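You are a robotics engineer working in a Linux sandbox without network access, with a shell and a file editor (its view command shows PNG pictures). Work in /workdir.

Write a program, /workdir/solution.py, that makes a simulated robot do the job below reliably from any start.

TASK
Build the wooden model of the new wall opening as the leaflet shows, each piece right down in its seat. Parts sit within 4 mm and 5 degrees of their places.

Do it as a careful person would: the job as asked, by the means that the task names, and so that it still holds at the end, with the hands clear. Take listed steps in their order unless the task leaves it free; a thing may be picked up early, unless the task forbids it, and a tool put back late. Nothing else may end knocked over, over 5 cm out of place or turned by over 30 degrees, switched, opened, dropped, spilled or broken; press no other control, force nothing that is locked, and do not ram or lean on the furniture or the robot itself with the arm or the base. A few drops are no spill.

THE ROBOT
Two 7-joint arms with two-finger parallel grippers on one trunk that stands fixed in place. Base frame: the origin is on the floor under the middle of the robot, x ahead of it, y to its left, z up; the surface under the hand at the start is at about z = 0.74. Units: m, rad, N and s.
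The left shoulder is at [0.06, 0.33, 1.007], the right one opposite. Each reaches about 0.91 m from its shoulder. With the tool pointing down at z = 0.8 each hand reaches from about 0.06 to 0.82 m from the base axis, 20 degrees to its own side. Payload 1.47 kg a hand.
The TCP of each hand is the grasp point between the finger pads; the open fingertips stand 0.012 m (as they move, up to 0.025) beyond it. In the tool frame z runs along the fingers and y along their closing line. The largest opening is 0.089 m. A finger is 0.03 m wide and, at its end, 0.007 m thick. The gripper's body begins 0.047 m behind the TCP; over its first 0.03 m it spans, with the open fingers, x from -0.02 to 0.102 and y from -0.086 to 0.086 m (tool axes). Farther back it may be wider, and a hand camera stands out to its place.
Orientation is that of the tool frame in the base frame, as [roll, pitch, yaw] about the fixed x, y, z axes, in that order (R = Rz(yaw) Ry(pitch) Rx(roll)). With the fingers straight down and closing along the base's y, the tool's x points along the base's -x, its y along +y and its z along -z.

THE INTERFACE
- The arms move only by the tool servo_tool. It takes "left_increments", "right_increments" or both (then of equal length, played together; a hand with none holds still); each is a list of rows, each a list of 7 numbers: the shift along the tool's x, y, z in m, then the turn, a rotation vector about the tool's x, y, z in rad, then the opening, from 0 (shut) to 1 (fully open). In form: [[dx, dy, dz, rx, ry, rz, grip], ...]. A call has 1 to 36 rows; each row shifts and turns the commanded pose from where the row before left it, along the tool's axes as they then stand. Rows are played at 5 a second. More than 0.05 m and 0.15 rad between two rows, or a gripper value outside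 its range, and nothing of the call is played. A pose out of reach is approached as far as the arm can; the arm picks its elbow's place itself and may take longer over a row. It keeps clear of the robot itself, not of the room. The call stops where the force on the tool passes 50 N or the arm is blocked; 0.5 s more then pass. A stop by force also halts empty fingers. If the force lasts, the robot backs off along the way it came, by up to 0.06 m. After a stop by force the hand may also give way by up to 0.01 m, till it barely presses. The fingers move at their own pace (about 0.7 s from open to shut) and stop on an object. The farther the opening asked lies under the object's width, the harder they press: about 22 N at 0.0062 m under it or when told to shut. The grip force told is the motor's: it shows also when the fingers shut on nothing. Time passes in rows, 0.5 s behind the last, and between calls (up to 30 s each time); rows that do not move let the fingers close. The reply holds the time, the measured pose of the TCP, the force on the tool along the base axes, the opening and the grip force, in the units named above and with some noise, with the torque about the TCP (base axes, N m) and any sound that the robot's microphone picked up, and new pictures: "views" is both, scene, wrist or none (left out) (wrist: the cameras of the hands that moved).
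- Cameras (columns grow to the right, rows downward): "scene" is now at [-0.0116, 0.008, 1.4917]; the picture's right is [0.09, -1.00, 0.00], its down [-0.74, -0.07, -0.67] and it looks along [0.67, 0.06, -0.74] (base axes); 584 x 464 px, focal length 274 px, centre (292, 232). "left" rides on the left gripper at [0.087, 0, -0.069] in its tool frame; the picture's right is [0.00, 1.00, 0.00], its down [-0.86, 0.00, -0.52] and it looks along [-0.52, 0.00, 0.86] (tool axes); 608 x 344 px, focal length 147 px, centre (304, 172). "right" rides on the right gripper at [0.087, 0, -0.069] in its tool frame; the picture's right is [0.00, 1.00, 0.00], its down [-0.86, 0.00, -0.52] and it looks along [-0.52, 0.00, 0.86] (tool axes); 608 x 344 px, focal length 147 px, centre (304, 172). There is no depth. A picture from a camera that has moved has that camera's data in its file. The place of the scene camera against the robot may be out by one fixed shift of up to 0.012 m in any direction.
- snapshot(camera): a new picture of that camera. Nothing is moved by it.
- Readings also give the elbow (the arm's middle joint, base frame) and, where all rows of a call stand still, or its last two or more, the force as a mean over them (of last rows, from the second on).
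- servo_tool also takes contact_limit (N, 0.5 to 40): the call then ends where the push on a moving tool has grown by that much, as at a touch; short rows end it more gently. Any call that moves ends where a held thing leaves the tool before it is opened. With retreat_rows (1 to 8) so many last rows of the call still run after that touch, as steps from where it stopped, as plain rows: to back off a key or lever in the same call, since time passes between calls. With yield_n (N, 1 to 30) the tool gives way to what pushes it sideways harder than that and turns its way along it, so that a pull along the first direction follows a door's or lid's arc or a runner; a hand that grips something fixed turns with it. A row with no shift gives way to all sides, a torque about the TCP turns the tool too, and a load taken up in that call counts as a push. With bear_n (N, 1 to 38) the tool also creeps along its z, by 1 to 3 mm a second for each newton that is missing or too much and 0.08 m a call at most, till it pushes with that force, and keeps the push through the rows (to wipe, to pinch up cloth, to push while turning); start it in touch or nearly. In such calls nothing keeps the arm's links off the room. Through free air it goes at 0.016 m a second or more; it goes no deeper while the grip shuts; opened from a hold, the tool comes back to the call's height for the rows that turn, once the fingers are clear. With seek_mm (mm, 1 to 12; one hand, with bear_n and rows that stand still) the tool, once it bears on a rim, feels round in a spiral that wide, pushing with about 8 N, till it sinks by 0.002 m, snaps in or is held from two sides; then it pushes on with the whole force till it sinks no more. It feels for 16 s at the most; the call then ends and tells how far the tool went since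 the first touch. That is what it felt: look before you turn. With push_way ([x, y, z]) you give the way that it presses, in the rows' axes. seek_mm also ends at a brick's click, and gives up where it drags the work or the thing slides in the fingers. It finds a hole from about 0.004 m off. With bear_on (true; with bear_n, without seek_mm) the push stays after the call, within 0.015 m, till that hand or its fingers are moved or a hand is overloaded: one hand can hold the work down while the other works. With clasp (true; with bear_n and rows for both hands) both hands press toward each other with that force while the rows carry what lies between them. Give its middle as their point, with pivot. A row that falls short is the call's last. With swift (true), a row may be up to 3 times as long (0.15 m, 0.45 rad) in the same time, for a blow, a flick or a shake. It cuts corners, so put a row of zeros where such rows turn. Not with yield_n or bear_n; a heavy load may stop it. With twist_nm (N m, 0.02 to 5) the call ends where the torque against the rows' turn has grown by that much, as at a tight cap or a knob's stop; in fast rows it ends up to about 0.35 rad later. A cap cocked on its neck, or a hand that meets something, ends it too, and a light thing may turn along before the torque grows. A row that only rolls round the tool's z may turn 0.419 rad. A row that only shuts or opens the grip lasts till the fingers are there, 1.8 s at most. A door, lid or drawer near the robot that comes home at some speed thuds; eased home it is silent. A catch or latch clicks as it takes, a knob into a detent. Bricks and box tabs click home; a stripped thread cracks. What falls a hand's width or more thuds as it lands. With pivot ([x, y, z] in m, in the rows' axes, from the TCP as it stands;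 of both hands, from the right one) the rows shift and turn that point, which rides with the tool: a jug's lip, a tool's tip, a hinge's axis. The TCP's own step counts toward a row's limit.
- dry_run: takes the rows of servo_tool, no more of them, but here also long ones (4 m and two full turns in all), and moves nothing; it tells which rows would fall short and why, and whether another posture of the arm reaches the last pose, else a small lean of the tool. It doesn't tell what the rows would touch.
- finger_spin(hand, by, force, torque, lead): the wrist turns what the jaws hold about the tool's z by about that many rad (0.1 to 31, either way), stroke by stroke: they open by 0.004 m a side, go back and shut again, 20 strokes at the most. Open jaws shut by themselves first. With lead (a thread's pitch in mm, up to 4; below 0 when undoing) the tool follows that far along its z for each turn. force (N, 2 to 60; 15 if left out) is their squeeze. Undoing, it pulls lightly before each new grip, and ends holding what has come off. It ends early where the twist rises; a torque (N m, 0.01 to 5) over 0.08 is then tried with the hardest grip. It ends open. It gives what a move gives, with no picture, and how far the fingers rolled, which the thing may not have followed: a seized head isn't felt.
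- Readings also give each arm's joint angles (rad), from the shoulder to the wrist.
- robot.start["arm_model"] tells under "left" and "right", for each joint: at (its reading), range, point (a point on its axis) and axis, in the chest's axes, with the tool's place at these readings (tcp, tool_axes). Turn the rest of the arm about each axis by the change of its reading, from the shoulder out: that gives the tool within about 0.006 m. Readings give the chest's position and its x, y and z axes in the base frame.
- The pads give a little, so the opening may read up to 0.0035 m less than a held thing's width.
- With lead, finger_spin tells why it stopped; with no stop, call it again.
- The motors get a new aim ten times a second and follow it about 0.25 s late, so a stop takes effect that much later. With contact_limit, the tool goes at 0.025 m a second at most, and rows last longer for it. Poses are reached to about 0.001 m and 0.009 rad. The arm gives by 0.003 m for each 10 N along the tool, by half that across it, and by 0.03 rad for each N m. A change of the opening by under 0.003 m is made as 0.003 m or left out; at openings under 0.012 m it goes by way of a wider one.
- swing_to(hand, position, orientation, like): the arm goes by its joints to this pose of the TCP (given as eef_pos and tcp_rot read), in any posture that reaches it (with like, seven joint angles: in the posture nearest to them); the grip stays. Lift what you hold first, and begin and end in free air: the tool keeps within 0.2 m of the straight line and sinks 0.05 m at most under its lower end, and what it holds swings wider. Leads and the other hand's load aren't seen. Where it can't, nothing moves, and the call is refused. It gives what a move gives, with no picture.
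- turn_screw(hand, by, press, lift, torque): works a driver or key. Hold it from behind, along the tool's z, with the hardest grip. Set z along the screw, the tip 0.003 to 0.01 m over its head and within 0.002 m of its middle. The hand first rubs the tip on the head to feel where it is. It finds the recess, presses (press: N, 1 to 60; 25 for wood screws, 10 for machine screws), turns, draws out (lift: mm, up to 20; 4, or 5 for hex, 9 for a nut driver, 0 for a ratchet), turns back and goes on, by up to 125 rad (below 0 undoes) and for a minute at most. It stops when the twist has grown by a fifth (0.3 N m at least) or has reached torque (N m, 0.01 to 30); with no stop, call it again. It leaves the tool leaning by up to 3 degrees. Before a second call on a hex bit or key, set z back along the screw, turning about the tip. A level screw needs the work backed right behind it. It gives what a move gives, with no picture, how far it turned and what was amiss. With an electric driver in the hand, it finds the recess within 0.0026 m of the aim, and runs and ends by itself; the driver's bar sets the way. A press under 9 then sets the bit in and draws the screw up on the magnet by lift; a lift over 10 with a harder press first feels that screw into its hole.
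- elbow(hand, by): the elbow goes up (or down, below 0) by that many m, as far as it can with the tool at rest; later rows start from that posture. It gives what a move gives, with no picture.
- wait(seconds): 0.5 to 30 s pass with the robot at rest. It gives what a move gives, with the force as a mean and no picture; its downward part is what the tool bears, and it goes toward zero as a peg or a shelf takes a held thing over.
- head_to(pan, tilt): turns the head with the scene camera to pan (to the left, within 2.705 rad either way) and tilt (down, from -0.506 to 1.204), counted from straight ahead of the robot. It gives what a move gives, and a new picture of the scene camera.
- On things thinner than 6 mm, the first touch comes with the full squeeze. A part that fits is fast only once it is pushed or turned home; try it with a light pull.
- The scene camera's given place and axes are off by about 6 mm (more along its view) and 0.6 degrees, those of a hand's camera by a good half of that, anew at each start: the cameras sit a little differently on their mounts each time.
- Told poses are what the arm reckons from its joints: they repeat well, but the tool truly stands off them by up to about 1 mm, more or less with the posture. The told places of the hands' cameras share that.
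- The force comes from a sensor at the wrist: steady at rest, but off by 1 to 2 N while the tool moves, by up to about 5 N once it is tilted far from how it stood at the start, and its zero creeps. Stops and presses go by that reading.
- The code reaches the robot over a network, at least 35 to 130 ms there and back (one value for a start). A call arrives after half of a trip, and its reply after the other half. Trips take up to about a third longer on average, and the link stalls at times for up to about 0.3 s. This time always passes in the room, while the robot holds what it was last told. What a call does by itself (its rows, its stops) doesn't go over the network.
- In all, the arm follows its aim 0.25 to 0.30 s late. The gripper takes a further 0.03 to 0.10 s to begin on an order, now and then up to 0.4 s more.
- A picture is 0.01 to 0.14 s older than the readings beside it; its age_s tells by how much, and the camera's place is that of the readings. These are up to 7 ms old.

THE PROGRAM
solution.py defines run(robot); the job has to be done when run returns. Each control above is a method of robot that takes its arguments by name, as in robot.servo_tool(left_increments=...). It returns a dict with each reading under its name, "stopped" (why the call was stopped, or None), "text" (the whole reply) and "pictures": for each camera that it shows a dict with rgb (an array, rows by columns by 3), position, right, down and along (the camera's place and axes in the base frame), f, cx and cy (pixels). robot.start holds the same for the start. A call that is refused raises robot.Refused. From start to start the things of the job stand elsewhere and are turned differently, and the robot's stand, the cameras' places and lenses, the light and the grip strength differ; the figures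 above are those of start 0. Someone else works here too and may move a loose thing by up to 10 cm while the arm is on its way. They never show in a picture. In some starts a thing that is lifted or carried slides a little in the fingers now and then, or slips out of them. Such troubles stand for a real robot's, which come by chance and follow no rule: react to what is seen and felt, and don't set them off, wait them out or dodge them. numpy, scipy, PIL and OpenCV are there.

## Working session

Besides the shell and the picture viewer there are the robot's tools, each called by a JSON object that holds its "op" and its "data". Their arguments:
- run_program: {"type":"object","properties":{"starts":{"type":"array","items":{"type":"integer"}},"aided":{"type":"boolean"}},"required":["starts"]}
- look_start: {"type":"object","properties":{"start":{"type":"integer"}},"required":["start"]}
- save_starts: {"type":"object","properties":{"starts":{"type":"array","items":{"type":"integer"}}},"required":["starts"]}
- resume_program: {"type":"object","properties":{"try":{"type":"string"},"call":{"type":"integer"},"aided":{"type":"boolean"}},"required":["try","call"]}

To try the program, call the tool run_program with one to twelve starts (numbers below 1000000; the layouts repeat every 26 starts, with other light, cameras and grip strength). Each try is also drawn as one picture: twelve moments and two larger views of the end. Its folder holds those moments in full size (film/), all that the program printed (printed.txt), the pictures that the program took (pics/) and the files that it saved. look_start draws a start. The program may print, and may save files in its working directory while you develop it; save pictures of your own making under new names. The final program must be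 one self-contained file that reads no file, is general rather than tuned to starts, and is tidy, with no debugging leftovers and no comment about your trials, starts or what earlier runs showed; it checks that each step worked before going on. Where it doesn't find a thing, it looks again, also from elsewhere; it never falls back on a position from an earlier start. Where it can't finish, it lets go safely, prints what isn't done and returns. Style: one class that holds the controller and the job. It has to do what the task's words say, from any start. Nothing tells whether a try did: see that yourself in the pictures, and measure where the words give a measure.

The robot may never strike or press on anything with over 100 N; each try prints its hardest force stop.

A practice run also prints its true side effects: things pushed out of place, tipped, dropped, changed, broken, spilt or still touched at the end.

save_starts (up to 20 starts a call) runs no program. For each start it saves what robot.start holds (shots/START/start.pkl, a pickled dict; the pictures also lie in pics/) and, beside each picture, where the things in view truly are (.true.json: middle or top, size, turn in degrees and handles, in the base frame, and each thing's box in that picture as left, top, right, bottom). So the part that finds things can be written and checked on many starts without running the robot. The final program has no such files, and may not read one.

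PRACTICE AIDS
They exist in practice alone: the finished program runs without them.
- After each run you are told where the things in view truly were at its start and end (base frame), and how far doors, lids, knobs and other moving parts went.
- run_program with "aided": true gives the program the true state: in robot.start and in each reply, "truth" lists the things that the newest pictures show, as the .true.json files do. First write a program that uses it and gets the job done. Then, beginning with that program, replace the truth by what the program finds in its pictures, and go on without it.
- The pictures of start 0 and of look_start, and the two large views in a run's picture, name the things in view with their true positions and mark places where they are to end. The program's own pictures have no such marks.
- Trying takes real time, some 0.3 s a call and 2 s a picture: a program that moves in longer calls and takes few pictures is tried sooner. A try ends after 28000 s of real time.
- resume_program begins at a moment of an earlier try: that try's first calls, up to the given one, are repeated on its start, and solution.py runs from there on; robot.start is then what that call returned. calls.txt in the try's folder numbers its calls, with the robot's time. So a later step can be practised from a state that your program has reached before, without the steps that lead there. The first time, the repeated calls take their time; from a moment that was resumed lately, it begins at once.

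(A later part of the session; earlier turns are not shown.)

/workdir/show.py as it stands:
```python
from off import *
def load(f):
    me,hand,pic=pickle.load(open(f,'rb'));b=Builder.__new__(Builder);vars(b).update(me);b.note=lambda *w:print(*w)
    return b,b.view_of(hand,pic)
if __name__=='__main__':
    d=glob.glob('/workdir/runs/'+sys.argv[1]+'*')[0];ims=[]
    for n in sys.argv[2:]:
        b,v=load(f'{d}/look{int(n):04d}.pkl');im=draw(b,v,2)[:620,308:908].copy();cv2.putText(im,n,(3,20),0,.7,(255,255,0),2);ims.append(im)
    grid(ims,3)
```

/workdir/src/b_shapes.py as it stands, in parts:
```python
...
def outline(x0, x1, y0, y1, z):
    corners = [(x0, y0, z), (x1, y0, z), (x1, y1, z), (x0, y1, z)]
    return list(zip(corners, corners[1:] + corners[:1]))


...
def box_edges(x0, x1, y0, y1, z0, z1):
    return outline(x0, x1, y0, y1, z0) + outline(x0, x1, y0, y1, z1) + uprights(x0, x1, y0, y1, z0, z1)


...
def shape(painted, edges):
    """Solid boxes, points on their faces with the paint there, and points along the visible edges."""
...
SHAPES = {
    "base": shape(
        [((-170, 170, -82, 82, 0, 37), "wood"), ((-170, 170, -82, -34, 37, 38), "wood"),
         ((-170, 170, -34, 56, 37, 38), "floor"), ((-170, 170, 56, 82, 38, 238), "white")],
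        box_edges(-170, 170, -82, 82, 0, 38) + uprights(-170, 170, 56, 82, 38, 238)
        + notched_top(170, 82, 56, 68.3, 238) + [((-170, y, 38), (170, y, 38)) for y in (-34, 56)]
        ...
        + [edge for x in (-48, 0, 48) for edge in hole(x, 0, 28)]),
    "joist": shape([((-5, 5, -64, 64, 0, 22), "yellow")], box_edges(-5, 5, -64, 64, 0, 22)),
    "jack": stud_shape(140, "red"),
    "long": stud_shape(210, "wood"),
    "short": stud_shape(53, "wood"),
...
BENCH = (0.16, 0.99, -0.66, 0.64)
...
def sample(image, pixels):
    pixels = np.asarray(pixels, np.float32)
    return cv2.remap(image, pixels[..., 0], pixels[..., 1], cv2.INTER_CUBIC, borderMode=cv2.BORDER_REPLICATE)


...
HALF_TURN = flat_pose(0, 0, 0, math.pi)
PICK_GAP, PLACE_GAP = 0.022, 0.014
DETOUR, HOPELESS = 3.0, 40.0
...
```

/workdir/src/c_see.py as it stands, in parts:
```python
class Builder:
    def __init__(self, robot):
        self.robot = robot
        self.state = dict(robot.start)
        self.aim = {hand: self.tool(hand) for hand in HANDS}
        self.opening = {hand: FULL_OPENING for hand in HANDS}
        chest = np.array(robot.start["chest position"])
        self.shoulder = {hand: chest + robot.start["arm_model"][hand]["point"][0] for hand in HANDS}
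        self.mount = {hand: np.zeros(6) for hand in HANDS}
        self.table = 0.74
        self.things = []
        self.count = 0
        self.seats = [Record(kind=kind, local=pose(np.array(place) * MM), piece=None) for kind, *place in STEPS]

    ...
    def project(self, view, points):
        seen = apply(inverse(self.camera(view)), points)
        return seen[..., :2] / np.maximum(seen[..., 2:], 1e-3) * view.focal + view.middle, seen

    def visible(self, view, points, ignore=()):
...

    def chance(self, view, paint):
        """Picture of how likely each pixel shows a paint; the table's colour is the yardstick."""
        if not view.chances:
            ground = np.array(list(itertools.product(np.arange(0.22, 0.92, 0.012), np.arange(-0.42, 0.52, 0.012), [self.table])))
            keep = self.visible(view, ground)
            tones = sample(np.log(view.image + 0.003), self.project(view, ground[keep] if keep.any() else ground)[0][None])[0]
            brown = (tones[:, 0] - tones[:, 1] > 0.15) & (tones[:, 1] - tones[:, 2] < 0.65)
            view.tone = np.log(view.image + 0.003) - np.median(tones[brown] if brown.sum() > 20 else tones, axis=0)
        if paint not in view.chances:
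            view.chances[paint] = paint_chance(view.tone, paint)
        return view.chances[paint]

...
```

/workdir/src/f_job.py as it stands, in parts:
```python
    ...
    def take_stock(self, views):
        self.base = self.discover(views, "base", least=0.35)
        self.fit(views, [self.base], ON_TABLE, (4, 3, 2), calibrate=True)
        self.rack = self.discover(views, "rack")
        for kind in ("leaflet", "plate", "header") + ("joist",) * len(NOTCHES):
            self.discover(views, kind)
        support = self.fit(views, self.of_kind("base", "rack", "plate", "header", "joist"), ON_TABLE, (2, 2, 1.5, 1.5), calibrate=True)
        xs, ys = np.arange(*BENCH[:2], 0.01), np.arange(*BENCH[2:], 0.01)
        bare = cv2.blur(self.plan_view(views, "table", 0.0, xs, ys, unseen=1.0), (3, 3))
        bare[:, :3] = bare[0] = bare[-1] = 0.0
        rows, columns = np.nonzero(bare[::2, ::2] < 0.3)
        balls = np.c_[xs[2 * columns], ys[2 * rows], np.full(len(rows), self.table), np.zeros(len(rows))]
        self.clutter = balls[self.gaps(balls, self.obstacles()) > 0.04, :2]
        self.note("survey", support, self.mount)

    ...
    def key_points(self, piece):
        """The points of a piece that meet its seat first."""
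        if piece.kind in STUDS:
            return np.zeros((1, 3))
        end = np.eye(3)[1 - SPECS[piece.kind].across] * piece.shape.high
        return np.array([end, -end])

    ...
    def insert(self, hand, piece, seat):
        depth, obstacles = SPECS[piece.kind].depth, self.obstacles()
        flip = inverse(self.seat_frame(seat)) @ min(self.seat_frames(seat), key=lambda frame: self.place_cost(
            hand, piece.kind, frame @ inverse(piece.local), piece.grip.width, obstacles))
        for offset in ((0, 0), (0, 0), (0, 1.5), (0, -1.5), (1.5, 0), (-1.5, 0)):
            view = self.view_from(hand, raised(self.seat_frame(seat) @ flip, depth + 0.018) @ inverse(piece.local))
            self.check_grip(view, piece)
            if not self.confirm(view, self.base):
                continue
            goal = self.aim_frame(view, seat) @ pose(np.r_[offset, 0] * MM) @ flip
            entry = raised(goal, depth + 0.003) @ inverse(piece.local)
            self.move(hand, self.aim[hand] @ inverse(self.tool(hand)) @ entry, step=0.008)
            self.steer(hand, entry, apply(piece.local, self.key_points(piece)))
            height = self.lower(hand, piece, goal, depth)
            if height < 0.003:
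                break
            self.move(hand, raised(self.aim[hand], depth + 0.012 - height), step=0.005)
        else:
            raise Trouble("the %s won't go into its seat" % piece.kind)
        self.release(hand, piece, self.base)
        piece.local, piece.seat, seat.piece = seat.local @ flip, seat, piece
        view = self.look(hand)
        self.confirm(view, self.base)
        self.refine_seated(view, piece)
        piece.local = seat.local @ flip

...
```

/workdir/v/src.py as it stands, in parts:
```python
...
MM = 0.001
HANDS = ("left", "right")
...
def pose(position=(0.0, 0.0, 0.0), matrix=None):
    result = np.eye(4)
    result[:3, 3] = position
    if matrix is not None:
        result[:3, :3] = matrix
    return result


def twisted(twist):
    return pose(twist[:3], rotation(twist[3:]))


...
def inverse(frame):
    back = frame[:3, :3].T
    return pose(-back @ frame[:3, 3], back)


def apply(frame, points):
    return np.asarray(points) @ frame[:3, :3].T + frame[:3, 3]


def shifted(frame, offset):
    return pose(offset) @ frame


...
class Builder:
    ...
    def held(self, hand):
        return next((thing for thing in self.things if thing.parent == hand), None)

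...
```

```bash
cd /workdir && export OMP_NUM_THREADS=1 && python - <<'E'
s=open('src/b_shapes.py').read()
s=s.replace('''"joist": shape([((-5, 5, -64, 64, 0, 22), "yellow")], box_edges(-5, 5, -64, 64, 0, 22)),''','''"joist": shape(
        [((-5, 5, -64, 64, 3, 19), "yellow"), ((-3.8, 3.8, -62.8, 62.8, 0, 22), "yellow")],
        box_edges(-5, 5, -64, 64, 3, 19) + outline(-3.8, 3.8, -62.8, 62.8, 0) + outline(-3.8, 3.8, -62.8, 62.8, 22)),''')
s=s.replace("PICK_GAP, PLACE_GAP","RETRIES = np.array([(0, 0, 0), (0, 0, 0), (0, -1.3, 0), (0, 1.3, 0), (1.3, 0, 0), (-1.3, 0, 0), (0, -2.6, 0), (0, 2.6, 0)]) * MM\nPICK_GAP, PLACE_GAP")
open('src/b_shapes.py','w').write(s)
s=open('src/c_see.py').read()
s=s.replace('''    def chance(self''','''    def scan(self, view, thing, changes):
        """For each change of a thing's pose, how well its edges then lie on changes of colour in a picture."""
        frame = self.frame(thing)
        keep = self.visible(view, apply(frame, thing.shape.points))
        if not keep.any():
            return np.zeros(len(changes))
        points, ways, frames = thing.shape.points[keep], thing.shape.ways[keep], frame @ changes
        pixels, ahead = (self.project(view, each @ frames[:, :3, :3].transpose(0, 2, 1) + frames[:, None, :3, 3])[0]
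                         for each in (points, points + 0.001 * ways))
        along = ahead - pixels
        normals = 0.7 * along[..., ::-1] * (1, -1) / np.maximum(np.linalg.norm(along, axis=2, keepdims=True), 1e-9)
        first, second = sample(view.image, pixels + normals), sample(view.image, pixels - normals)
        contrast = np.linalg.norm(first - second, axis=2) / (np.linalg.norm(first + second, axis=2) / 2 + 0.03)
        direction = np.abs(ways).argmax(1)
        weights = np.clip(np.linalg.norm(along[0], axis=1) * 250, 0, 1) / np.sqrt(np.bincount(direction)[direction])
        return np.tanh(contrast / 0.4) @ weights / weights.sum()

    def chance(self''')
old=s[s.index("            brown = "):s.index("        if paint not in view.chances")]
s=s.replace(old,'''            hues = tones[:, ::2] - tones[:, 1:2]
            tint = self.tint.get(view.hand)
            brown = (hues > (0.15, -0.65)).all(1) if tint is None else (np.abs(hues - tint[::2] + tint[1]) < 0.12).all(1)
            view.tint = np.median(tones[brown] if brown.sum() > 20 else tones if tint is None else [tint], axis=0)
            view.tone = np.log(view.image + 0.003) - view.tint
''')
s=s.replace("        self.table = 0.74\n","        self.tint = {}\n        self.table = 0.74\n")
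open('src/c_see.py','w').write(s)
s=open('src/f_job.py').read()
s=s.replace("        xs, ys = np.arange(*BENCH[:2], 0.01)","        self.tint = {hand: np.median([view.tint for view in views if view.hand == hand], axis=0) for hand in HANDS}\n        xs, ys = np.arange(*BENCH[:2], 0.01)")
s=s.replace("for offset in ((0, 0), (0, 0), (0, 1.5), (0, -1.5), (1.5, 0), (-1.5, 0)):","for offset in RETRIES:").replace("pose(np.r_[offset, 0] * MM)","pose(offset)")
open('src/f_job.py','w').write(s)
s=open('show.py').read()
s=s.replace("b.note=lambda *w:print(*w)\n","b.note=lambda *w:print(*w);vars(b).setdefault('tint',{})\n    for t in b.things: t.shape=SHAPES[t.kind]\n")
open('show.py','w').write(s)
E
cat > t11.py <<'E'
from show import *
# how ambiguous is the in-hand scan?  best hypothesis vs nominal, per held view
for f in sorted(glob.glob('runs/016*/look*.pkl')+glob.glob('runs/013*/look*.pkl')):
    b,v=load(f);p=b.held(v.hand);b.note=lambda *w:None
    if not p or abs(b.frame(p)[2,2])<.99: continue
    tw=np.array([(0,0,0,0,0,0)]+[(x,0,z,0,a,0) for x in np.arange(-10,10.1,1)*MM for z in np.arange(-4,14.1,1)*MM for a in np.arange(-.2,.21,.01 if p.kind in('long','jack') else .02)])
    C=np.array([inverse(p.local)@twisted(t)@p.local for t in tw]) if 0 else inverse(p.local)@np.array([twisted(t) for t in tw])@p.local
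    t0=time.time();sc=b.scan(v,p,C);k=sc.argmax();kp=b.key_points(p);d=(apply(C[k],kp)-kp)*1000
    near=np.abs(np.einsum('hij,kj->hki',C[:,:3,:3],kp)+C[:,None,:3,3]-kp).max((1,2))<.002
    print(f[5:8],f[-16:-13],f[-8:-4],p.kind,'nom %.2f near %.2f best %.2f'%(sc[0],sc[near].max(),sc[k]),d[0].round(0) if not near[k] else '',end=' | ')
print(time.time()-t0)
E
python t11.py | tr '|' '\n' | awk '{if (NF>10) print}' | cut -c1-90; python t11.py | tr '|' '\n' | wc -l
```

```text
 013 rt6 0062 jack nom 0.76 near 0.80 best 0.84 [ 0.  5. -1.] 
 013 rt6 0069 jack nom 0.80 near 0.82 best 0.87 [-0. -4.  3.] 
 013 rt6 0085 jack nom 0.65 near 0.68 best 0.70 [-0. -3. -3.] 
 013 rt6 0092 jack nom 0.83 near 0.84 best 0.87 [-0.  3.  3.] 
 013 rt6 0107 long nom 0.72 near 0.87 best 0.91 [-0.  2.  3.] 
 013 rt6 0119 long nom 0.53 near 0.66 best 0.75 [  0.   5. -10.] 
 013 rt6 0149 short nom 0.66 near 0.76 best 0.77 [ 0.  1. -2.] 
 013 rt6 0162 short nom 0.68 near 0.76 best 0.85 [0. 6. 5.] 
 013 rt6 0176 short nom 0.68 near 0.78 best 0.86 [0. 5. 4.] 
 016 rt0 0030 plate nom 0.12 near 0.43 best 0.45 [ 2. -0. -3.] 
 016 rt0 0045 joist nom 0.73 near 0.76 best 0.79 [-0. -1. -7.] 
 016 rt0 0084 jack nom 0.88 near 0.89 best 0.90 [-0.  0. -3.] 
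 016 rt0 0098 jack nom 0.79 near 0.81 best 0.84 [-0. -6. -4.] 
 016 rt0 0112 long nom 0.84 near 0.89 best 0.91 [ -0. -11.   3.] 
 016 rt0 0131 long nom 0.83 near 0.86 best 0.91 [ -0. -11.  -3.] 
 016 rt0 0147 header nom 0.48 near 0.74 best 0.86 [3. 0. 1.] 
 016 rt0 0163 short nom 0.87 near 0.98 best 0.99 [-0.  2.  2.] 
 016 rt0 0189 short nom 0.97 near 0.99 best 0.99 [-0.  4.  2.] 
 016 rt0 0205 long nom 0.85 near 0.85 best 0.86 [-0.  7. -1.] 
 016 rt0 0223 long nom 0.78 near 0.80 best 0.80 [-0. -5. -0.] 
 016 rt0 0247 plate nom 0.55 near 0.67 best 0.67 [-1.  0.  4.] 
 016 rt0 0251 plate nom 0.66 near 0.73 best 0.74 [-1.  0.  4.] 
 016 rt0 0255 plate nom 0.46 near 0.58 best 0.58 [-1.  0.  4.] 
 016 rt0 0259 plate nom 0.68 near 0.76 best 0.78 [-1.  0.  4.] 
 016 t16 0029 joist nom 0.55 near 0.59 best 0.62 [-0. -1. -8.] 
 016 t16 0043 jack nom 0.80 near 0.82 best 0.86 [-0.  3.  8.] 
 016 t16 0070 long nom 0.95 near 0.96 best 0.96 [ 0. -3.  5.] 
 016 t16 0085 long nom 0.68 near 0.84 best 0.84 [-0. -4. -2.] 
 016 t16 0119 short nom 0.64 near 0.76 best 0.86 [-0.  4.  4.] 
 016 t16 0131 short nom 0.63 near 0.79 best 0.84 [0. 4. 3.] 
 016 t16 0143 short nom 0.74 near 0.86 best 0.88 [-0.  5.  5.] 
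 016 t16 0156 long nom 0.79 near 0.79 best 0.80 [-0.  4.  0.] 
 016 t16 0169 long nom 0.64 near 0.69 best 0.73 [0. 6. 6.] 
 016 t16 0204 joist nom 0.58 near 0.60 best 0.67 [  0. -13.  -3.] 
 016 t16 0217 joist nom 0.52 near 0.55 best 0.69 [ -0. -14.  -4.] 
 016 t16 0233 joist nom 0.49 near 0.57 best 0.72 [ -0. -13.  -0.] 
 016 t16 0238 joist nom 0.49 near 0.57 best 0.69 [  0. -14.  -5.] 
 016 t16 0244 joist nom 0.50 near 0.64 best 0.67 [ 0. -1.  5.] 
 016 t16 0250 joist nom 0.61 near 0.67 best 0.70 [ 0. -0.  3.] 
 016 t16 0266 joist nom 0.63 near 0.69 best 0.72 [ 0. -1. -6.] 
 016 t16 0278 joist nom 0.62 near 0.69 best 0.73 [-0.  0.  7.] 
 016 t16 0290 joist nom 0.63 near 0.64 best 0.78 [ 0. -9.  0.] 
 016 t16 0299 joist nom 0.57 near 0.59 best 0.72 [  0. -12. -11.] 
 016 t16 0305 joist nom 0.58 near 0.61 best 0.70 [  0. -11.  -9.] 
 016 t16 0310 joist nom 0.58 near 0.60 best 0.71 [ 0. -9.  0.] 
 016 rt3 0069 header nom 0.31 near 0.35 best 0.74 [ 8. -0. -1.] 
 016 rt3 0087 jack nom 0.60 near 0.82 best 0.86 [-0.  4.  4.] 
 016 rt3 0100 jack nom 0.69 near 0.75 best 0.79 [0. 8. 4.] 
 016 rt3 0114 long nom 0.76 near 0.77 best 0.80 [0. 6. 1.] 
 016 rt3 0130 long nom 0.89 near 0.91 best 0.93 [0. 0. 3.] 
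 016 rt3 0144 header nom 0.34 near 0.64 best 0.67 [-2.  0.  1.] 
 016 rt3 0158 short nom 0.66 near 0.72 best 0.77 [-0.  4.  4.] 
 016 rt3 0172 short nom 0.72 near 0.74 best 0.79 [0. 5. 4.] 
 016 rt3 0184 short nom 0.74 near 0.78 best 0.82 [-0.  6.  4.] 
 016 rt3 0197 long nom 0.71 near 0.73 best 0.74 [-0.  6.  0.] 
 016 rt3 0206 long nom 0.87 near 0.88 best 0.89 [ 0.  3. -3.] 
 016 rt3 0222 long nom 0.81 near 0.81 best 0.82 [-0.  3.  2.] 
 016 rt3 0252 joist nom 0.53 near 0.59 best 0.72 [ 0.  2. -7.] 
 016 rt3 0257 joist nom 0.73 near 0.81 best 0.84 [0. 1. 2.] 
 016 rt3 0266 joist nom 0.75 near 0.79 best 0.81 [0. 1. 7.] 
 016 rt3 0275 joist nom 0.76 near 0.78 best 0.84 [0. 2. 1.] 
 016 rt3 0291 joist nom 0.72 near 0.77 best 0.80 [0. 1. 8.] 
 016 rt3 0307 joist nom 0.61 near 0.68 best 0.72 [ 0. -6.  5.] 
 016 rt3 0322 joist nom 0.70 near 0.77 best 0.78 [-0. -1.  1.] 
 016 rt3 0334 joist nom 0.74 near 0.77 best 0.79 [0. 1. 3.] 
 016 rt3 0348 joist nom 0.55 near 0.62 best 0.68 [-0.  1.  1.] 
77
```

```bash
cd /workdir && ls && wc -l src/*.py dev.py && cat build.sh
```

```text
build.sh
core.py
crop.py
data.py
dev.py
exp.py
kin0.py
lib0.py
meas.py
mkresume.py
off.py
pics
rect.py
runs
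sheet.py
shots
show.py
show2.py
show3.py
solution.py
src
start0
t1.py
t10.py
t11.py
t2.py
t3.py
t4.py
t5.py
t6.py
t7.py
t8.py
t9.py
top.py
v
zoom.py
   90 src/a_math.py
  278 src/b_shapes.py
  252 src/c_see.py
  205 src/d_move.py
  214 src/e_plan.py
  262 src/f_job.py
   61 dev.py
 1362 total
#!/bin/sh
cd /workdir
if [ "$1" = final ]; then cat src/*.py | python strip.py > solution.py; else cat src/*.py dev.py $1 > solution.py; fi
python -c "import ast;ast.parse(open('/workdir/solution.py').read())"
```

```bash
cd /workdir && cat src/a_math.py src/b_shapes.py
```

```text
"""Builds the wooden framing model of the new wall opening, as its leaflet shows."""
import functools
import itertools
import math
from types import SimpleNamespace as Record

import cv2
import numpy as np
from scipy.spatial.transform import Rotation

MM = 0.001
HANDS = ("left", "right")
SIDE = {"left": 1.0, "right": -1.0}
FULL_OPENING = 0.089
FINGERS_DOWN = np.diag([1.0, -1.0, -1.0])


# Frames are 4 x 4 matrices.

def rotation(vector):
    return cv2.Rodrigues(np.asarray(vector, float))[0]


def rotvec(matrix):
    return Rotation.from_matrix(matrix).as_rotvec()


def pose(position=(0.0, 0.0, 0.0), matrix=None):
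    result = np.eye(4)
    result[:3, 3] = position
    if matrix is not None:
        result[:3, :3] = matrix
    return result


def twisted(twist):
    return pose(twist[:3], rotation(twist[3:]))


def flat_pose(x, y, z, yaw=0.0):
    return pose((x, y, z), rotation((0.0, 0.0, yaw)))


def inverse(frame):
    back = frame[:3, :3].T
    return pose(-back @ frame[:3, 3], back)


def apply(frame, points):
    return np.asarray(points) @ frame[:3, :3].T + frame[:3, 3]


def shifted(frame, offset):
    return pose(offset) @ frame


def raised(frame, height):
    return shifted(frame, (0.0, 0.0, height))


def wrap(angle):
    return (angle + math.pi) % (2 * math.pi) - math.pi


def yaw_of(frame):
    return math.atan2(frame[1, 0], frame[0, 0])


def distance(first, second):
    return float(np.linalg.norm(first[:3, 3] - second[:3, 3]))


def angle_between(first, second):
    return float(np.linalg.norm(rotvec(first[:3, :3].T @ second[:3, :3])))


def tool_pose(position, heading, tilt, roll=0.0):
    """Tool with its camera towards the heading and its fingers leaning that way by tilt, to the left by roll."""
    turn = rotation((0, 0, heading)) @ rotation((roll, 0, 0)) @ rotation((0, -tilt, 0))
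    return pose(position, turn @ FINGERS_DOWN)


def lean_and_spin(frame):
    """Splits a tool's orientation into a lean from straight down and a spin about the fingers."""
    x, y, z = frame[:3, 2]
    size = math.hypot(x, y)
    lean = np.array([y, -x, 0.0]) * math.atan2(size, -z) / max(size, 1e-9)
    upright = rotation(-lean) @ frame[:3, 0]
    return lean, math.atan2(upright[1], upright[0])


# Shapes are given in mm, from the middle of a thing's underside. A box is (x0, x1, y0, y1, z0, z1).

def outline(x0, x1, y0, y1, z):
    corners = [(x0, y0, z), (x1, y0, z), (x1, y1, z), (x0, y1, z)]
    return list(zip(corners, corners[1:] + corners[:1]))


def uprights(x0, x1, y0, y1, z0, z1):
    return [((x, y, z0), (x, y, z1)) for x in (x0, x1) for y in (y0, y1)]


def box_edges(x0, x1, y0, y1, z0, z1):
    return outline(x0, x1, y0, y1, z0) + outline(x0, x1, y0, y1, z1) + uprights(x0, x1, y0, y1, z0, z1)


def hole(x, y, z):
    return outline(x - 5.3, x + 5.3, y - 9.3, y + 9.3, z)


def notched_top(half_length, plain, notched, notch_back, z):
    """Outline of a top face with the six joist notches in one of its long sides."""
    corners = [(half_length, notched, z), (half_length, plain, z), (-half_length, plain, z), (-half_length, notched, z)]
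    for x in NOTCHES:
        corners += [(x - 5.3, notched, z), (x - 5.3, notch_back, z), (x + 5.3, notch_back, z), (x + 5.3, notched, z)]
    return list(zip(corners, corners[1:] + corners[:1]))


def spread(low, high, pitch, margin=0.5):
    count = max(1, round((high - low) / pitch))
    return low + (high - low) * (np.arange(count) + margin) / (count - 1 + 2 * margin)


def shape(painted, edges):
    """Solid boxes, points on their faces with the paint there, and points along the visible edges."""
    boxes = np.array([box for box, _ in painted], float).reshape(-1, 3, 2).transpose(0, 2, 1)
    spots, paints, points, ways = [], [], [], []
    for (low, high), (_, paint) in zip(boxes, painted):
        for axis, level in itertools.product(range(3), range(2)):
            grid = [spread(low[i], high[i], max(9, (high[i] - low[i]) / 12)) for i in range(3)]
            grid[axis] = [(low, high)[level][axis]]
            face = list(itertools.product(*grid))
            if min(np.delete(high - low, axis)) > 4:
                spots += face
                paints += [paint] * len(face)
    for start, end in np.array(edges, float):
        length = np.linalg.norm(end - start)
        for share in spread(0, length, min(max(3.5, length / 24), length / 2), 0.8) / length:
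            points.append(start + share * (end - start))
            ways.append(end - start)
    balls = [(*middle, 0.6 * min(high - low)) for low, high in boxes if min(high - low) < 40 and max(high - low) > 40
             for middle in itertools.product(*(spread(low[i], high[i], max(9, 0.7 * min(high - low))) for i in range(3)))]
    return Record(boxes=boxes * MM, balls=np.array(balls) * MM, low=boxes[:, 0].min(0) * MM, high=boxes[:, 1].max(0) * MM,
                  spots=np.array(spots) * MM, paints=np.array(paints), points=np.array(points) * MM, ways=np.array(ways) * MM)


def stud_shape(length, paint):
    edges = uprights(-5, 5, -9, 9, 6, length - 6) + outline(-3.5, 3.5, -7.5, 7.5, 0) + outline(-3.5, 3.5, -7.5, 7.5, length)
    return shape([((-5, 5, -9, 9, 4, length - 4), paint), ((-3.5, 3.5, -7.5, 7.5, 0, length), paint)], edges)


LW, LD, LY, LZ = 213, 187, 150, 268
NOTCHES = (-135, -81, -27, 27, 81, 135)
SHAPES = {
    "base": shape(
        [((-170, 170, -82, 82, 0, 37), "wood"), ((-170, 170, -82, -34, 37, 38), "wood"),
         ((-170, 170, -34, 56, 37, 38), "floor"), ((-170, 170, 56, 82, 38, 238), "white")],
        box_edges(-170, 170, -82, 82, 0, 38) + uprights(-170, 170, 56, 82, 38, 238)
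        + notched_top(170, 82, 56, 68.3, 238) + [((-170, y, 38), (170, y, 38)) for y in (-34, 56)]
        + [edge for x in (-145, -88, -75, 75, 88, 145) for edge in hole(x, -50, 38)]),
    "rack": shape([((-56, 56, -135, 135, 0, 24), "wood")], box_edges(-56, 56, -135, 135, 0, 24)),
    "leaflet": shape(
        [((-LW, LW, 1, LD, 0, 3), "white")],
        outline(-LW, LW, 0, LD, 3) + [((-LW, LY, LZ), (LW, LY, LZ))] + [((x, 0, 3), (x, LY, LZ)) for x in (-LW, LW)]),
    "board": shape([((-LW, LW, 1, 6, 0, math.hypot(LY,LZ-3)), "white")], outline(-LW, LW, 0, 0, 0)[:1]),
    "plate": shape(
        [((-156.5, 156.5, -16, 16, 0, 19), "wood"), ((-156.5, 156.5, -16, 2, 19, 33), "red")],
        box_edges(-156.5, 156.5, -16, 16, 0, 19) + notched_top(156.5, -16, 2, -10.3, 33)),
    "header": shape(
        [((-82.7, 82.7, -14, 14, 0, 28), "orange")]
        + [((x, x + 6.8, y, y + 4.7, 0, 28), "orange") for x in (-89.5, 82.7) for y in (-14, 9.3)],
        [((-89.5, y, z), (89.5, y, z)) for y in (-14, 14) for z in (0, 28)] + uprights(-89.5, 89.5, -14, 14, 0, 28)
        + [((x, -9.3, 28), (x, 9.3, 28)) for x in (-82.7, 82.7)]
        + [((x, y, 28), (x, y + 4.7, 28)) for x in (-89.5, 89.5) for y in (-14, 9.3)]
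        + [edge for x in (-48, 0, 48) for edge in hole(x, 0, 28)]),
    "joist": shape(
        [((-5, 5, -64, 64, 3, 19), "yellow"), ((-3.8, 3.8, -62.8, 62.8, 0, 22), "yellow")],
        box_edges(-5, 5, -64, 64, 3, 19) + outline(-3.8, 3.8, -62.8, 62.8, 0) + outline(-3.8, 3.8, -62.8, 62.8, 22)),
    "jack": stud_shape(140, "red"),
    "long": stud_shape(210, "wood"),
    "short": stud_shape(53, "wood"),
}
RACK_SLOTS = [("short", -32, -112)] + [(kind, x, y) for x in (-32, 32) for kind, y in
                                       (("short", -56), ("jack", 0), ("long", 56), ("long", 112))]
RACK_DEPTH = 4 * MM
BOARD = pose((0, 0, 3 * MM), rotation((-math.atan2(LY, LZ - 3), 0, 0)))

# Paints against the table's colour, as logarithms: red / green and blue / green, how these two change with
# the brightness, their spreads, and the least brightness.
PAINTS = {
    "table": ((0.0, 0.0), (0.0, 0.0), (0.07, 0.09), -2.0),
    "white": ((-0.38, 0.34), (0.0, 0.0), (0.11, 0.12), 0.5),
    "wood": ((-0.10, -0.25), (-0.07, 0.11), (0.08, 0.14), 0.0),
    "yellow": ((-0.10, -0.56), (-0.06, 0.12), (0.08, 0.16), -0.4),
    "floor": ((0.29, -0.75), (0.0, 0.0), (0.11, 0.19), -0.8),
    "orange": ((0.41, -0.9), (-0.1, 0.0), (0.14, 0.28), -1.0),
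    "red": ((0.38, -0.28), (0.0, 0.0), (0.15, 0.15), -0.7),
}


def bar(paint, height, half_x, half_y, gap):
    """Pattern of a painted rectangle with bare table around it."""
    x, y = half_x + gap, half_y + gap
    share = half_y / (half_x + half_y)
    return [(paint, height, [((-half_x, half_x, -half_y, half_y), 1.0),
                             ((x, x + 9, -half_y, half_y), -0.15 - 0.2 * share), ((-x - 9, -x, -half_y, half_y), -0.15 - 0.2 * share),
                             ((-half_x, half_x, y, y + 9), -0.35 + 0.2 * share), ((-half_x, half_x, -y - 9, -y), -0.35 + 0.2 * share)])]


# What a thing looks like from above: layers of (paint, height, rectangles with their weights).
PATTERNS = {
    "base": [("white", 238, [((-170, 170, 56, 82), 0.5), ((-170, 170, 26, 46), -0.15), ((-170, 170, 92, 112), -0.15),
                             ((176, 200, 56, 82), -0.1), ((-200, -176, 56, 82), -0.1)]),
             ("floor", 38, [((-170, 170, -34, 30), 0.5)]), ("wood", 38, [((-170, 170, -82, -34), 0.4)])],
    "rack": bar("wood", 18, 56, 135, 8),
    "leaflet": [("white", 3, [((-LW, LW, 2, 14), 0.5), ((-LW, LW, -14, -2), -0.5)]),
                ("white", LZ, [((-LW, LW, LY - 14, LY - 2), 0.3), ((-LW, LW, LY + 4, LY + 16), -0.3)]),
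                ("white", LZ / 2, [((s * (LW - 7) - 6, s * (LW - 7) + 6, LY / 2 - 20, LY / 2 + 20), 0.2) for s in (-1, 1)]
                 + [((s * (LW + 9) - 6, s * (LW + 9) + 6, LY / 2 - 20, LY / 2 + 20), -0.2) for s in (-1, 1)])],
    "plate": [(paint, height, [((x0, x1, y0 - 7, y1 - 7), weight) for (x0, x1, y0, y1), weight in parts])
              for paint, height, parts in bar("red", 28, 156, 9, 8)] + [("wood", 15, [((-156, 156, 4, 16), 0.3)])],
    "header": bar("orange", 18, 88, 14, 9),
    "joist": bar("yellow", 13, 5, 64, 9),
}

# How far a pose may be off before a fit: shifts (m) and turns (rad) along the thing's own axes.
ON_TABLE = np.array([0.01, 0.01, 1e-4, 1e-4, 1e-4, 0.1])
MOUNT_ERROR = np.array([0.003, 0.003, 0.004, 0.007, 0.007, 0.007])
POSTURE_ERROR = np.array([0.0005, 0.0005, 0.0005, 0.001, 0.001, 0.001])
BENCH = (0.16, 0.99, -0.66, 0.64)


def fingertip(opening):
    """How far the fingertips stand beyond the grasp point."""
    return math.sqrt(0.0547 ** 2 - (opening / 2 - 0.0095) ** 2) - 0.03


def finger_boxes(opening):
    inner, tip = opening / 2, fingertip(opening)
    right = np.array([[(-0.017, inner - 0.001, tip - 0.06), (0.017, inner + 0.009, tip + 0.001)],
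                      [(-0.017, inner - 0.001, tip - 0.06), (0.017, inner + 0.016, tip - 0.03)],
                      [(-0.013, inner - 0.004, -0.08), (0.013, 0.056 + 0.37 * opening, tip - 0.045)]])
    left = np.sort(right * (1, -1, 1), axis=1)
    return np.concatenate([right, left, [[(-0.03, -0.055, -0.15), (0.031, 0.055, -0.044)]]])


def blocked(points, eye, frame, boxes):
    """Which points have one of the boxes between them and the eye."""
    back = inverse(frame)
    starts = apply(back, points)[:, None]
    ways = apply(back, eye) - starts
    ways = np.where(np.abs(ways) < 1e-9, 1e-9, ways)
    first, second = (boxes[:, 0] + 2e-4 - starts) / ways, (boxes[:, 1] - 2e-4 - starts) / ways
    enter, leave = np.minimum(first, second).max(2), np.maximum(first, second).min(2)
    return ((enter < leave) & (leave > 0) & (enter < 1)).any(1)


def paint_chance(tone, paint):
    """For each pixel, how likely it shows that paint rather than the table or something else."""
    def likeness(name):
        hue, drift, spreads, dimmest = PAINTS[name]
        brightness = tone[..., 1:2]
        miss = (((tone[..., ::2] - brightness - hue - brightness * drift) / spreads) ** 2).sum(-1)
        return np.exp(-miss / 2) * np.clip((tone[..., 1] - dimmest) / 0.5 + 0.5, 0, 1)

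    own = likeness(paint)
    rival = 0.0 if paint == "table" else likeness("table") * np.clip((1.2 - tone[..., 1]) / 0.6, 0, 1)
    return (own / (own + rival + 0.04)).astype(np.float32)


def stencil(parts, yaw, pitch):
    """A pattern's rectangles, turned by yaw, on a grid with that pitch."""
    size = math.ceil(max(math.hypot(max(-x0, x1), max(-y0, y1)) for (x0, x1, y0, y1), _ in parts) * MM / pitch) + 1
    down, across = np.mgrid[-size:size + 1, -size:size + 1] * pitch / MM
    x, y = across * math.cos(yaw) + down * math.sin(yaw), down * math.cos(yaw) - across * math.sin(yaw)
    result = np.zeros(x.shape, np.float32)
    for (x0, x1, y0, y1), weight in parts:
        inside = np.minimum(np.minimum(x - x0, x1 - x), np.minimum(y - y0, y1 - y))
        cover = np.clip(inside * MM / pitch + 0.5, 0, 1)
        result += weight * cover / cover.sum()
    return result


def sample(image, pixels):
    pixels = np.asarray(pixels, np.float32)
    return cv2.remap(image, pixels[..., 0], pixels[..., 1], cv2.INTER_CUBIC, borderMode=cv2.BORDER_REPLICATE)


def nearest_edges(image, pixels, normals, reach):
    """Offset along each normal to the nearest strong change of colour, and a weight for its strength."""
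    steps = np.arange(-reach - 0.75, reach + 0.76, 0.25)
    profile = sample(image, pixels[:, None] + steps[:, None] * normals[:, None])
    slope = np.linalg.norm(profile[:, 4:] - profile[:, :-4], axis=2)
    contrast = slope / (np.linalg.norm(profile[:, 4:] + profile[:, :-4], axis=2) / 2 + 0.03)
    peak = (slope[:, 1:-1] >= slope[:, :-2]) & (slope[:, 1:-1] > slope[:, 2:])
    merit = peak * np.minimum(contrast[:, 1:-1], 0.5) * np.exp(-1.5 * (steps[3:-3] / reach) ** 2)
    rows, best = np.arange(len(pixels)), merit.argmax(1) + 1
    before, top, after = slope[rows, best - 1], slope[rows, best], slope[rows, best + 1]
    offset = steps[best + 2] + 0.125 * (before - after) / np.minimum(before - 2 * top + after, -1e-9)
    found = merit.max(1) > 0
    return np.where(found, offset, 0.0), found * np.clip((contrast[rows, best] - 0.06) / 0.2, 0, 1)


# The hand as balls (x, y, z, radius) in the tool frame, and the ways to hold the pieces.

HAND_BODY = np.array([(3, y, -66, 24) for y in (-30, -10, 10, 30)] + [(0, y, -100, 32) for y in (-20, 20)]
                     + [(0, 0, z, 44) for z in (-140, -180, -220, -255)]
                     + [(88, 0, -78, 22), (60, 0, -110, 14), (-48, 0, -95, 22)]) * MM

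# The forearm as balls: ahead of the wrist, to its left, radius.
FOREARM = np.array([(back, 0, 48) for back in (0, -70, -140, -210, -280)] + [(back, 50, 40) for back in (0, -70)]) * MM
CRUISE = 1.12


@functools.lru_cache(None)
def hand_balls(opening):
    inner, tip = opening / 2, fingertip(opening)
    balls = [(x, inner + 0.0035, tip - back, 0.004) for x in (-0.012, -0.004, 0.004, 0.012) for back in (0.003, 0.012, 0.021)]
    balls += [(x, inner + 0.008, tip - back, 0.009) for x in (-0.007, 0.007) for back in (0.036, 0.05)]
    balls += list(np.linspace((0, inner + 0.014, tip - 0.052, 0.01), (0, 0.043 + 0.37 * opening, -0.045 - 0.25 * opening, 0.01), 4))
    return np.concatenate([balls, np.array(balls) * (1, -1, 1, 1), HAND_BODY])


STUDS = ("jack", "long", "short")
# Width between the fingers, the piece's axis across them, how deep it sinks into its seat, the pieces that it meets there.
SPECS = {
    "jack": Record(width=0.010, across=0, depth=0.034, meets=None),
    "long": Record(width=0.010, across=0, depth=0.034, meets=None),
    "short": Record(width=0.010, across=0, depth=0.011, meets="header"),
    "joist": Record(width=0.010, across=0, depth=0.014, meets="plate"),
    "header": Record(width=0.028, across=1, depth=0.070, meets="long"),
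    "plate": Record(width=0.032, across=1, depth=0.009, meets="long"),
}
STEPS = ([("jack", x, -50, 4) for x in (75, -75)] + [("long", x, -50, 4) for x in (88, -88)] + [("header", 0, -50, 144)]
         + [("short", x, -50, 161) for x in (48, 0, -48)] + [("long", x, -50, 4) for x in (145, -145)]
         + [("plate", 0, -50, 205)] + [("joist", x, 4, 224) for x in NOTCHES])
HALF_TURN = flat_pose(0, 0, 0, math.pi)
RETRIES = np.array([(0, 0, 0), (0, 0, 0), (0, -1.3, 0), (0, 1.3, 0), (1.3, 0, 0), (-1.3, 0, 0), (0, -2.6, 0), (0, 2.6, 0)]) * MM
PICK_GAP, PLACE_GAP = 0.022, 0.014
DETOUR, HOPELESS = 3.0, 40.0


@functools.lru_cache(None)
def grips_for(kind, far):
    """Ways to hold a piece, the best first. With a swing, the fingers turn it on the table as they shut."""
    size, spec = SHAPES[kind].high, SPECS[kind]
    length = 1 - spec.across
    shares = (0.0,) if kind in STUDS else (0.0, 0.3, -0.3, 0.55, -0.55, 0.8, -0.8) if far else (0.0, 0.25, -0.25, 0.5, -0.5)
    swings = (0.0, 0.25, -0.25, 0.5, -0.5, 0.7, -0.7) if far and kind not in STUDS else (0.0,)
    result = []
    for flip, share, tilt, swing in itertools.product((0, 1), shares, np.arange(0.0, 0.95 if far else 0.75, 0.1), swings):
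        if swing and tilt < 0.35:
            continue
        position = np.zeros(3)
        position[length] = share * size[length]
        position[2] = size[2] - 0.012 * (kind != "short") if kind in STUDS else 0.003 + 0.0245 * math.cos(tilt) + 0.016 * math.sin(tilt)
        tool = tool_pose(position, (length / 2 + flip) * math.pi, tilt)
        pads = apply(tool, (0.0, 0.0, 0.02)) * (1, 1, 0)
        if kind in STUDS or abs(pads[length]) < size[length] - 0.008:
            result.append(Record(cost=4 * (tilt - 0.25) ** 2 + 12 * abs(position[length]) + 3 * abs(swing), tool=tool, across=spec.across,
                                 width=spec.width, swing=flat_pose(*pads, swing) @ pose(-pads),
                                 opening=min(FULL_OPENING, (spec.width + 0.045 * abs(math.sin(swing))) / math.cos(swing) + PICK_GAP)))
    return sorted(result, key=lambda grip: grip.cost)


class Trouble(Exception):
    """A step did not work out."""
```

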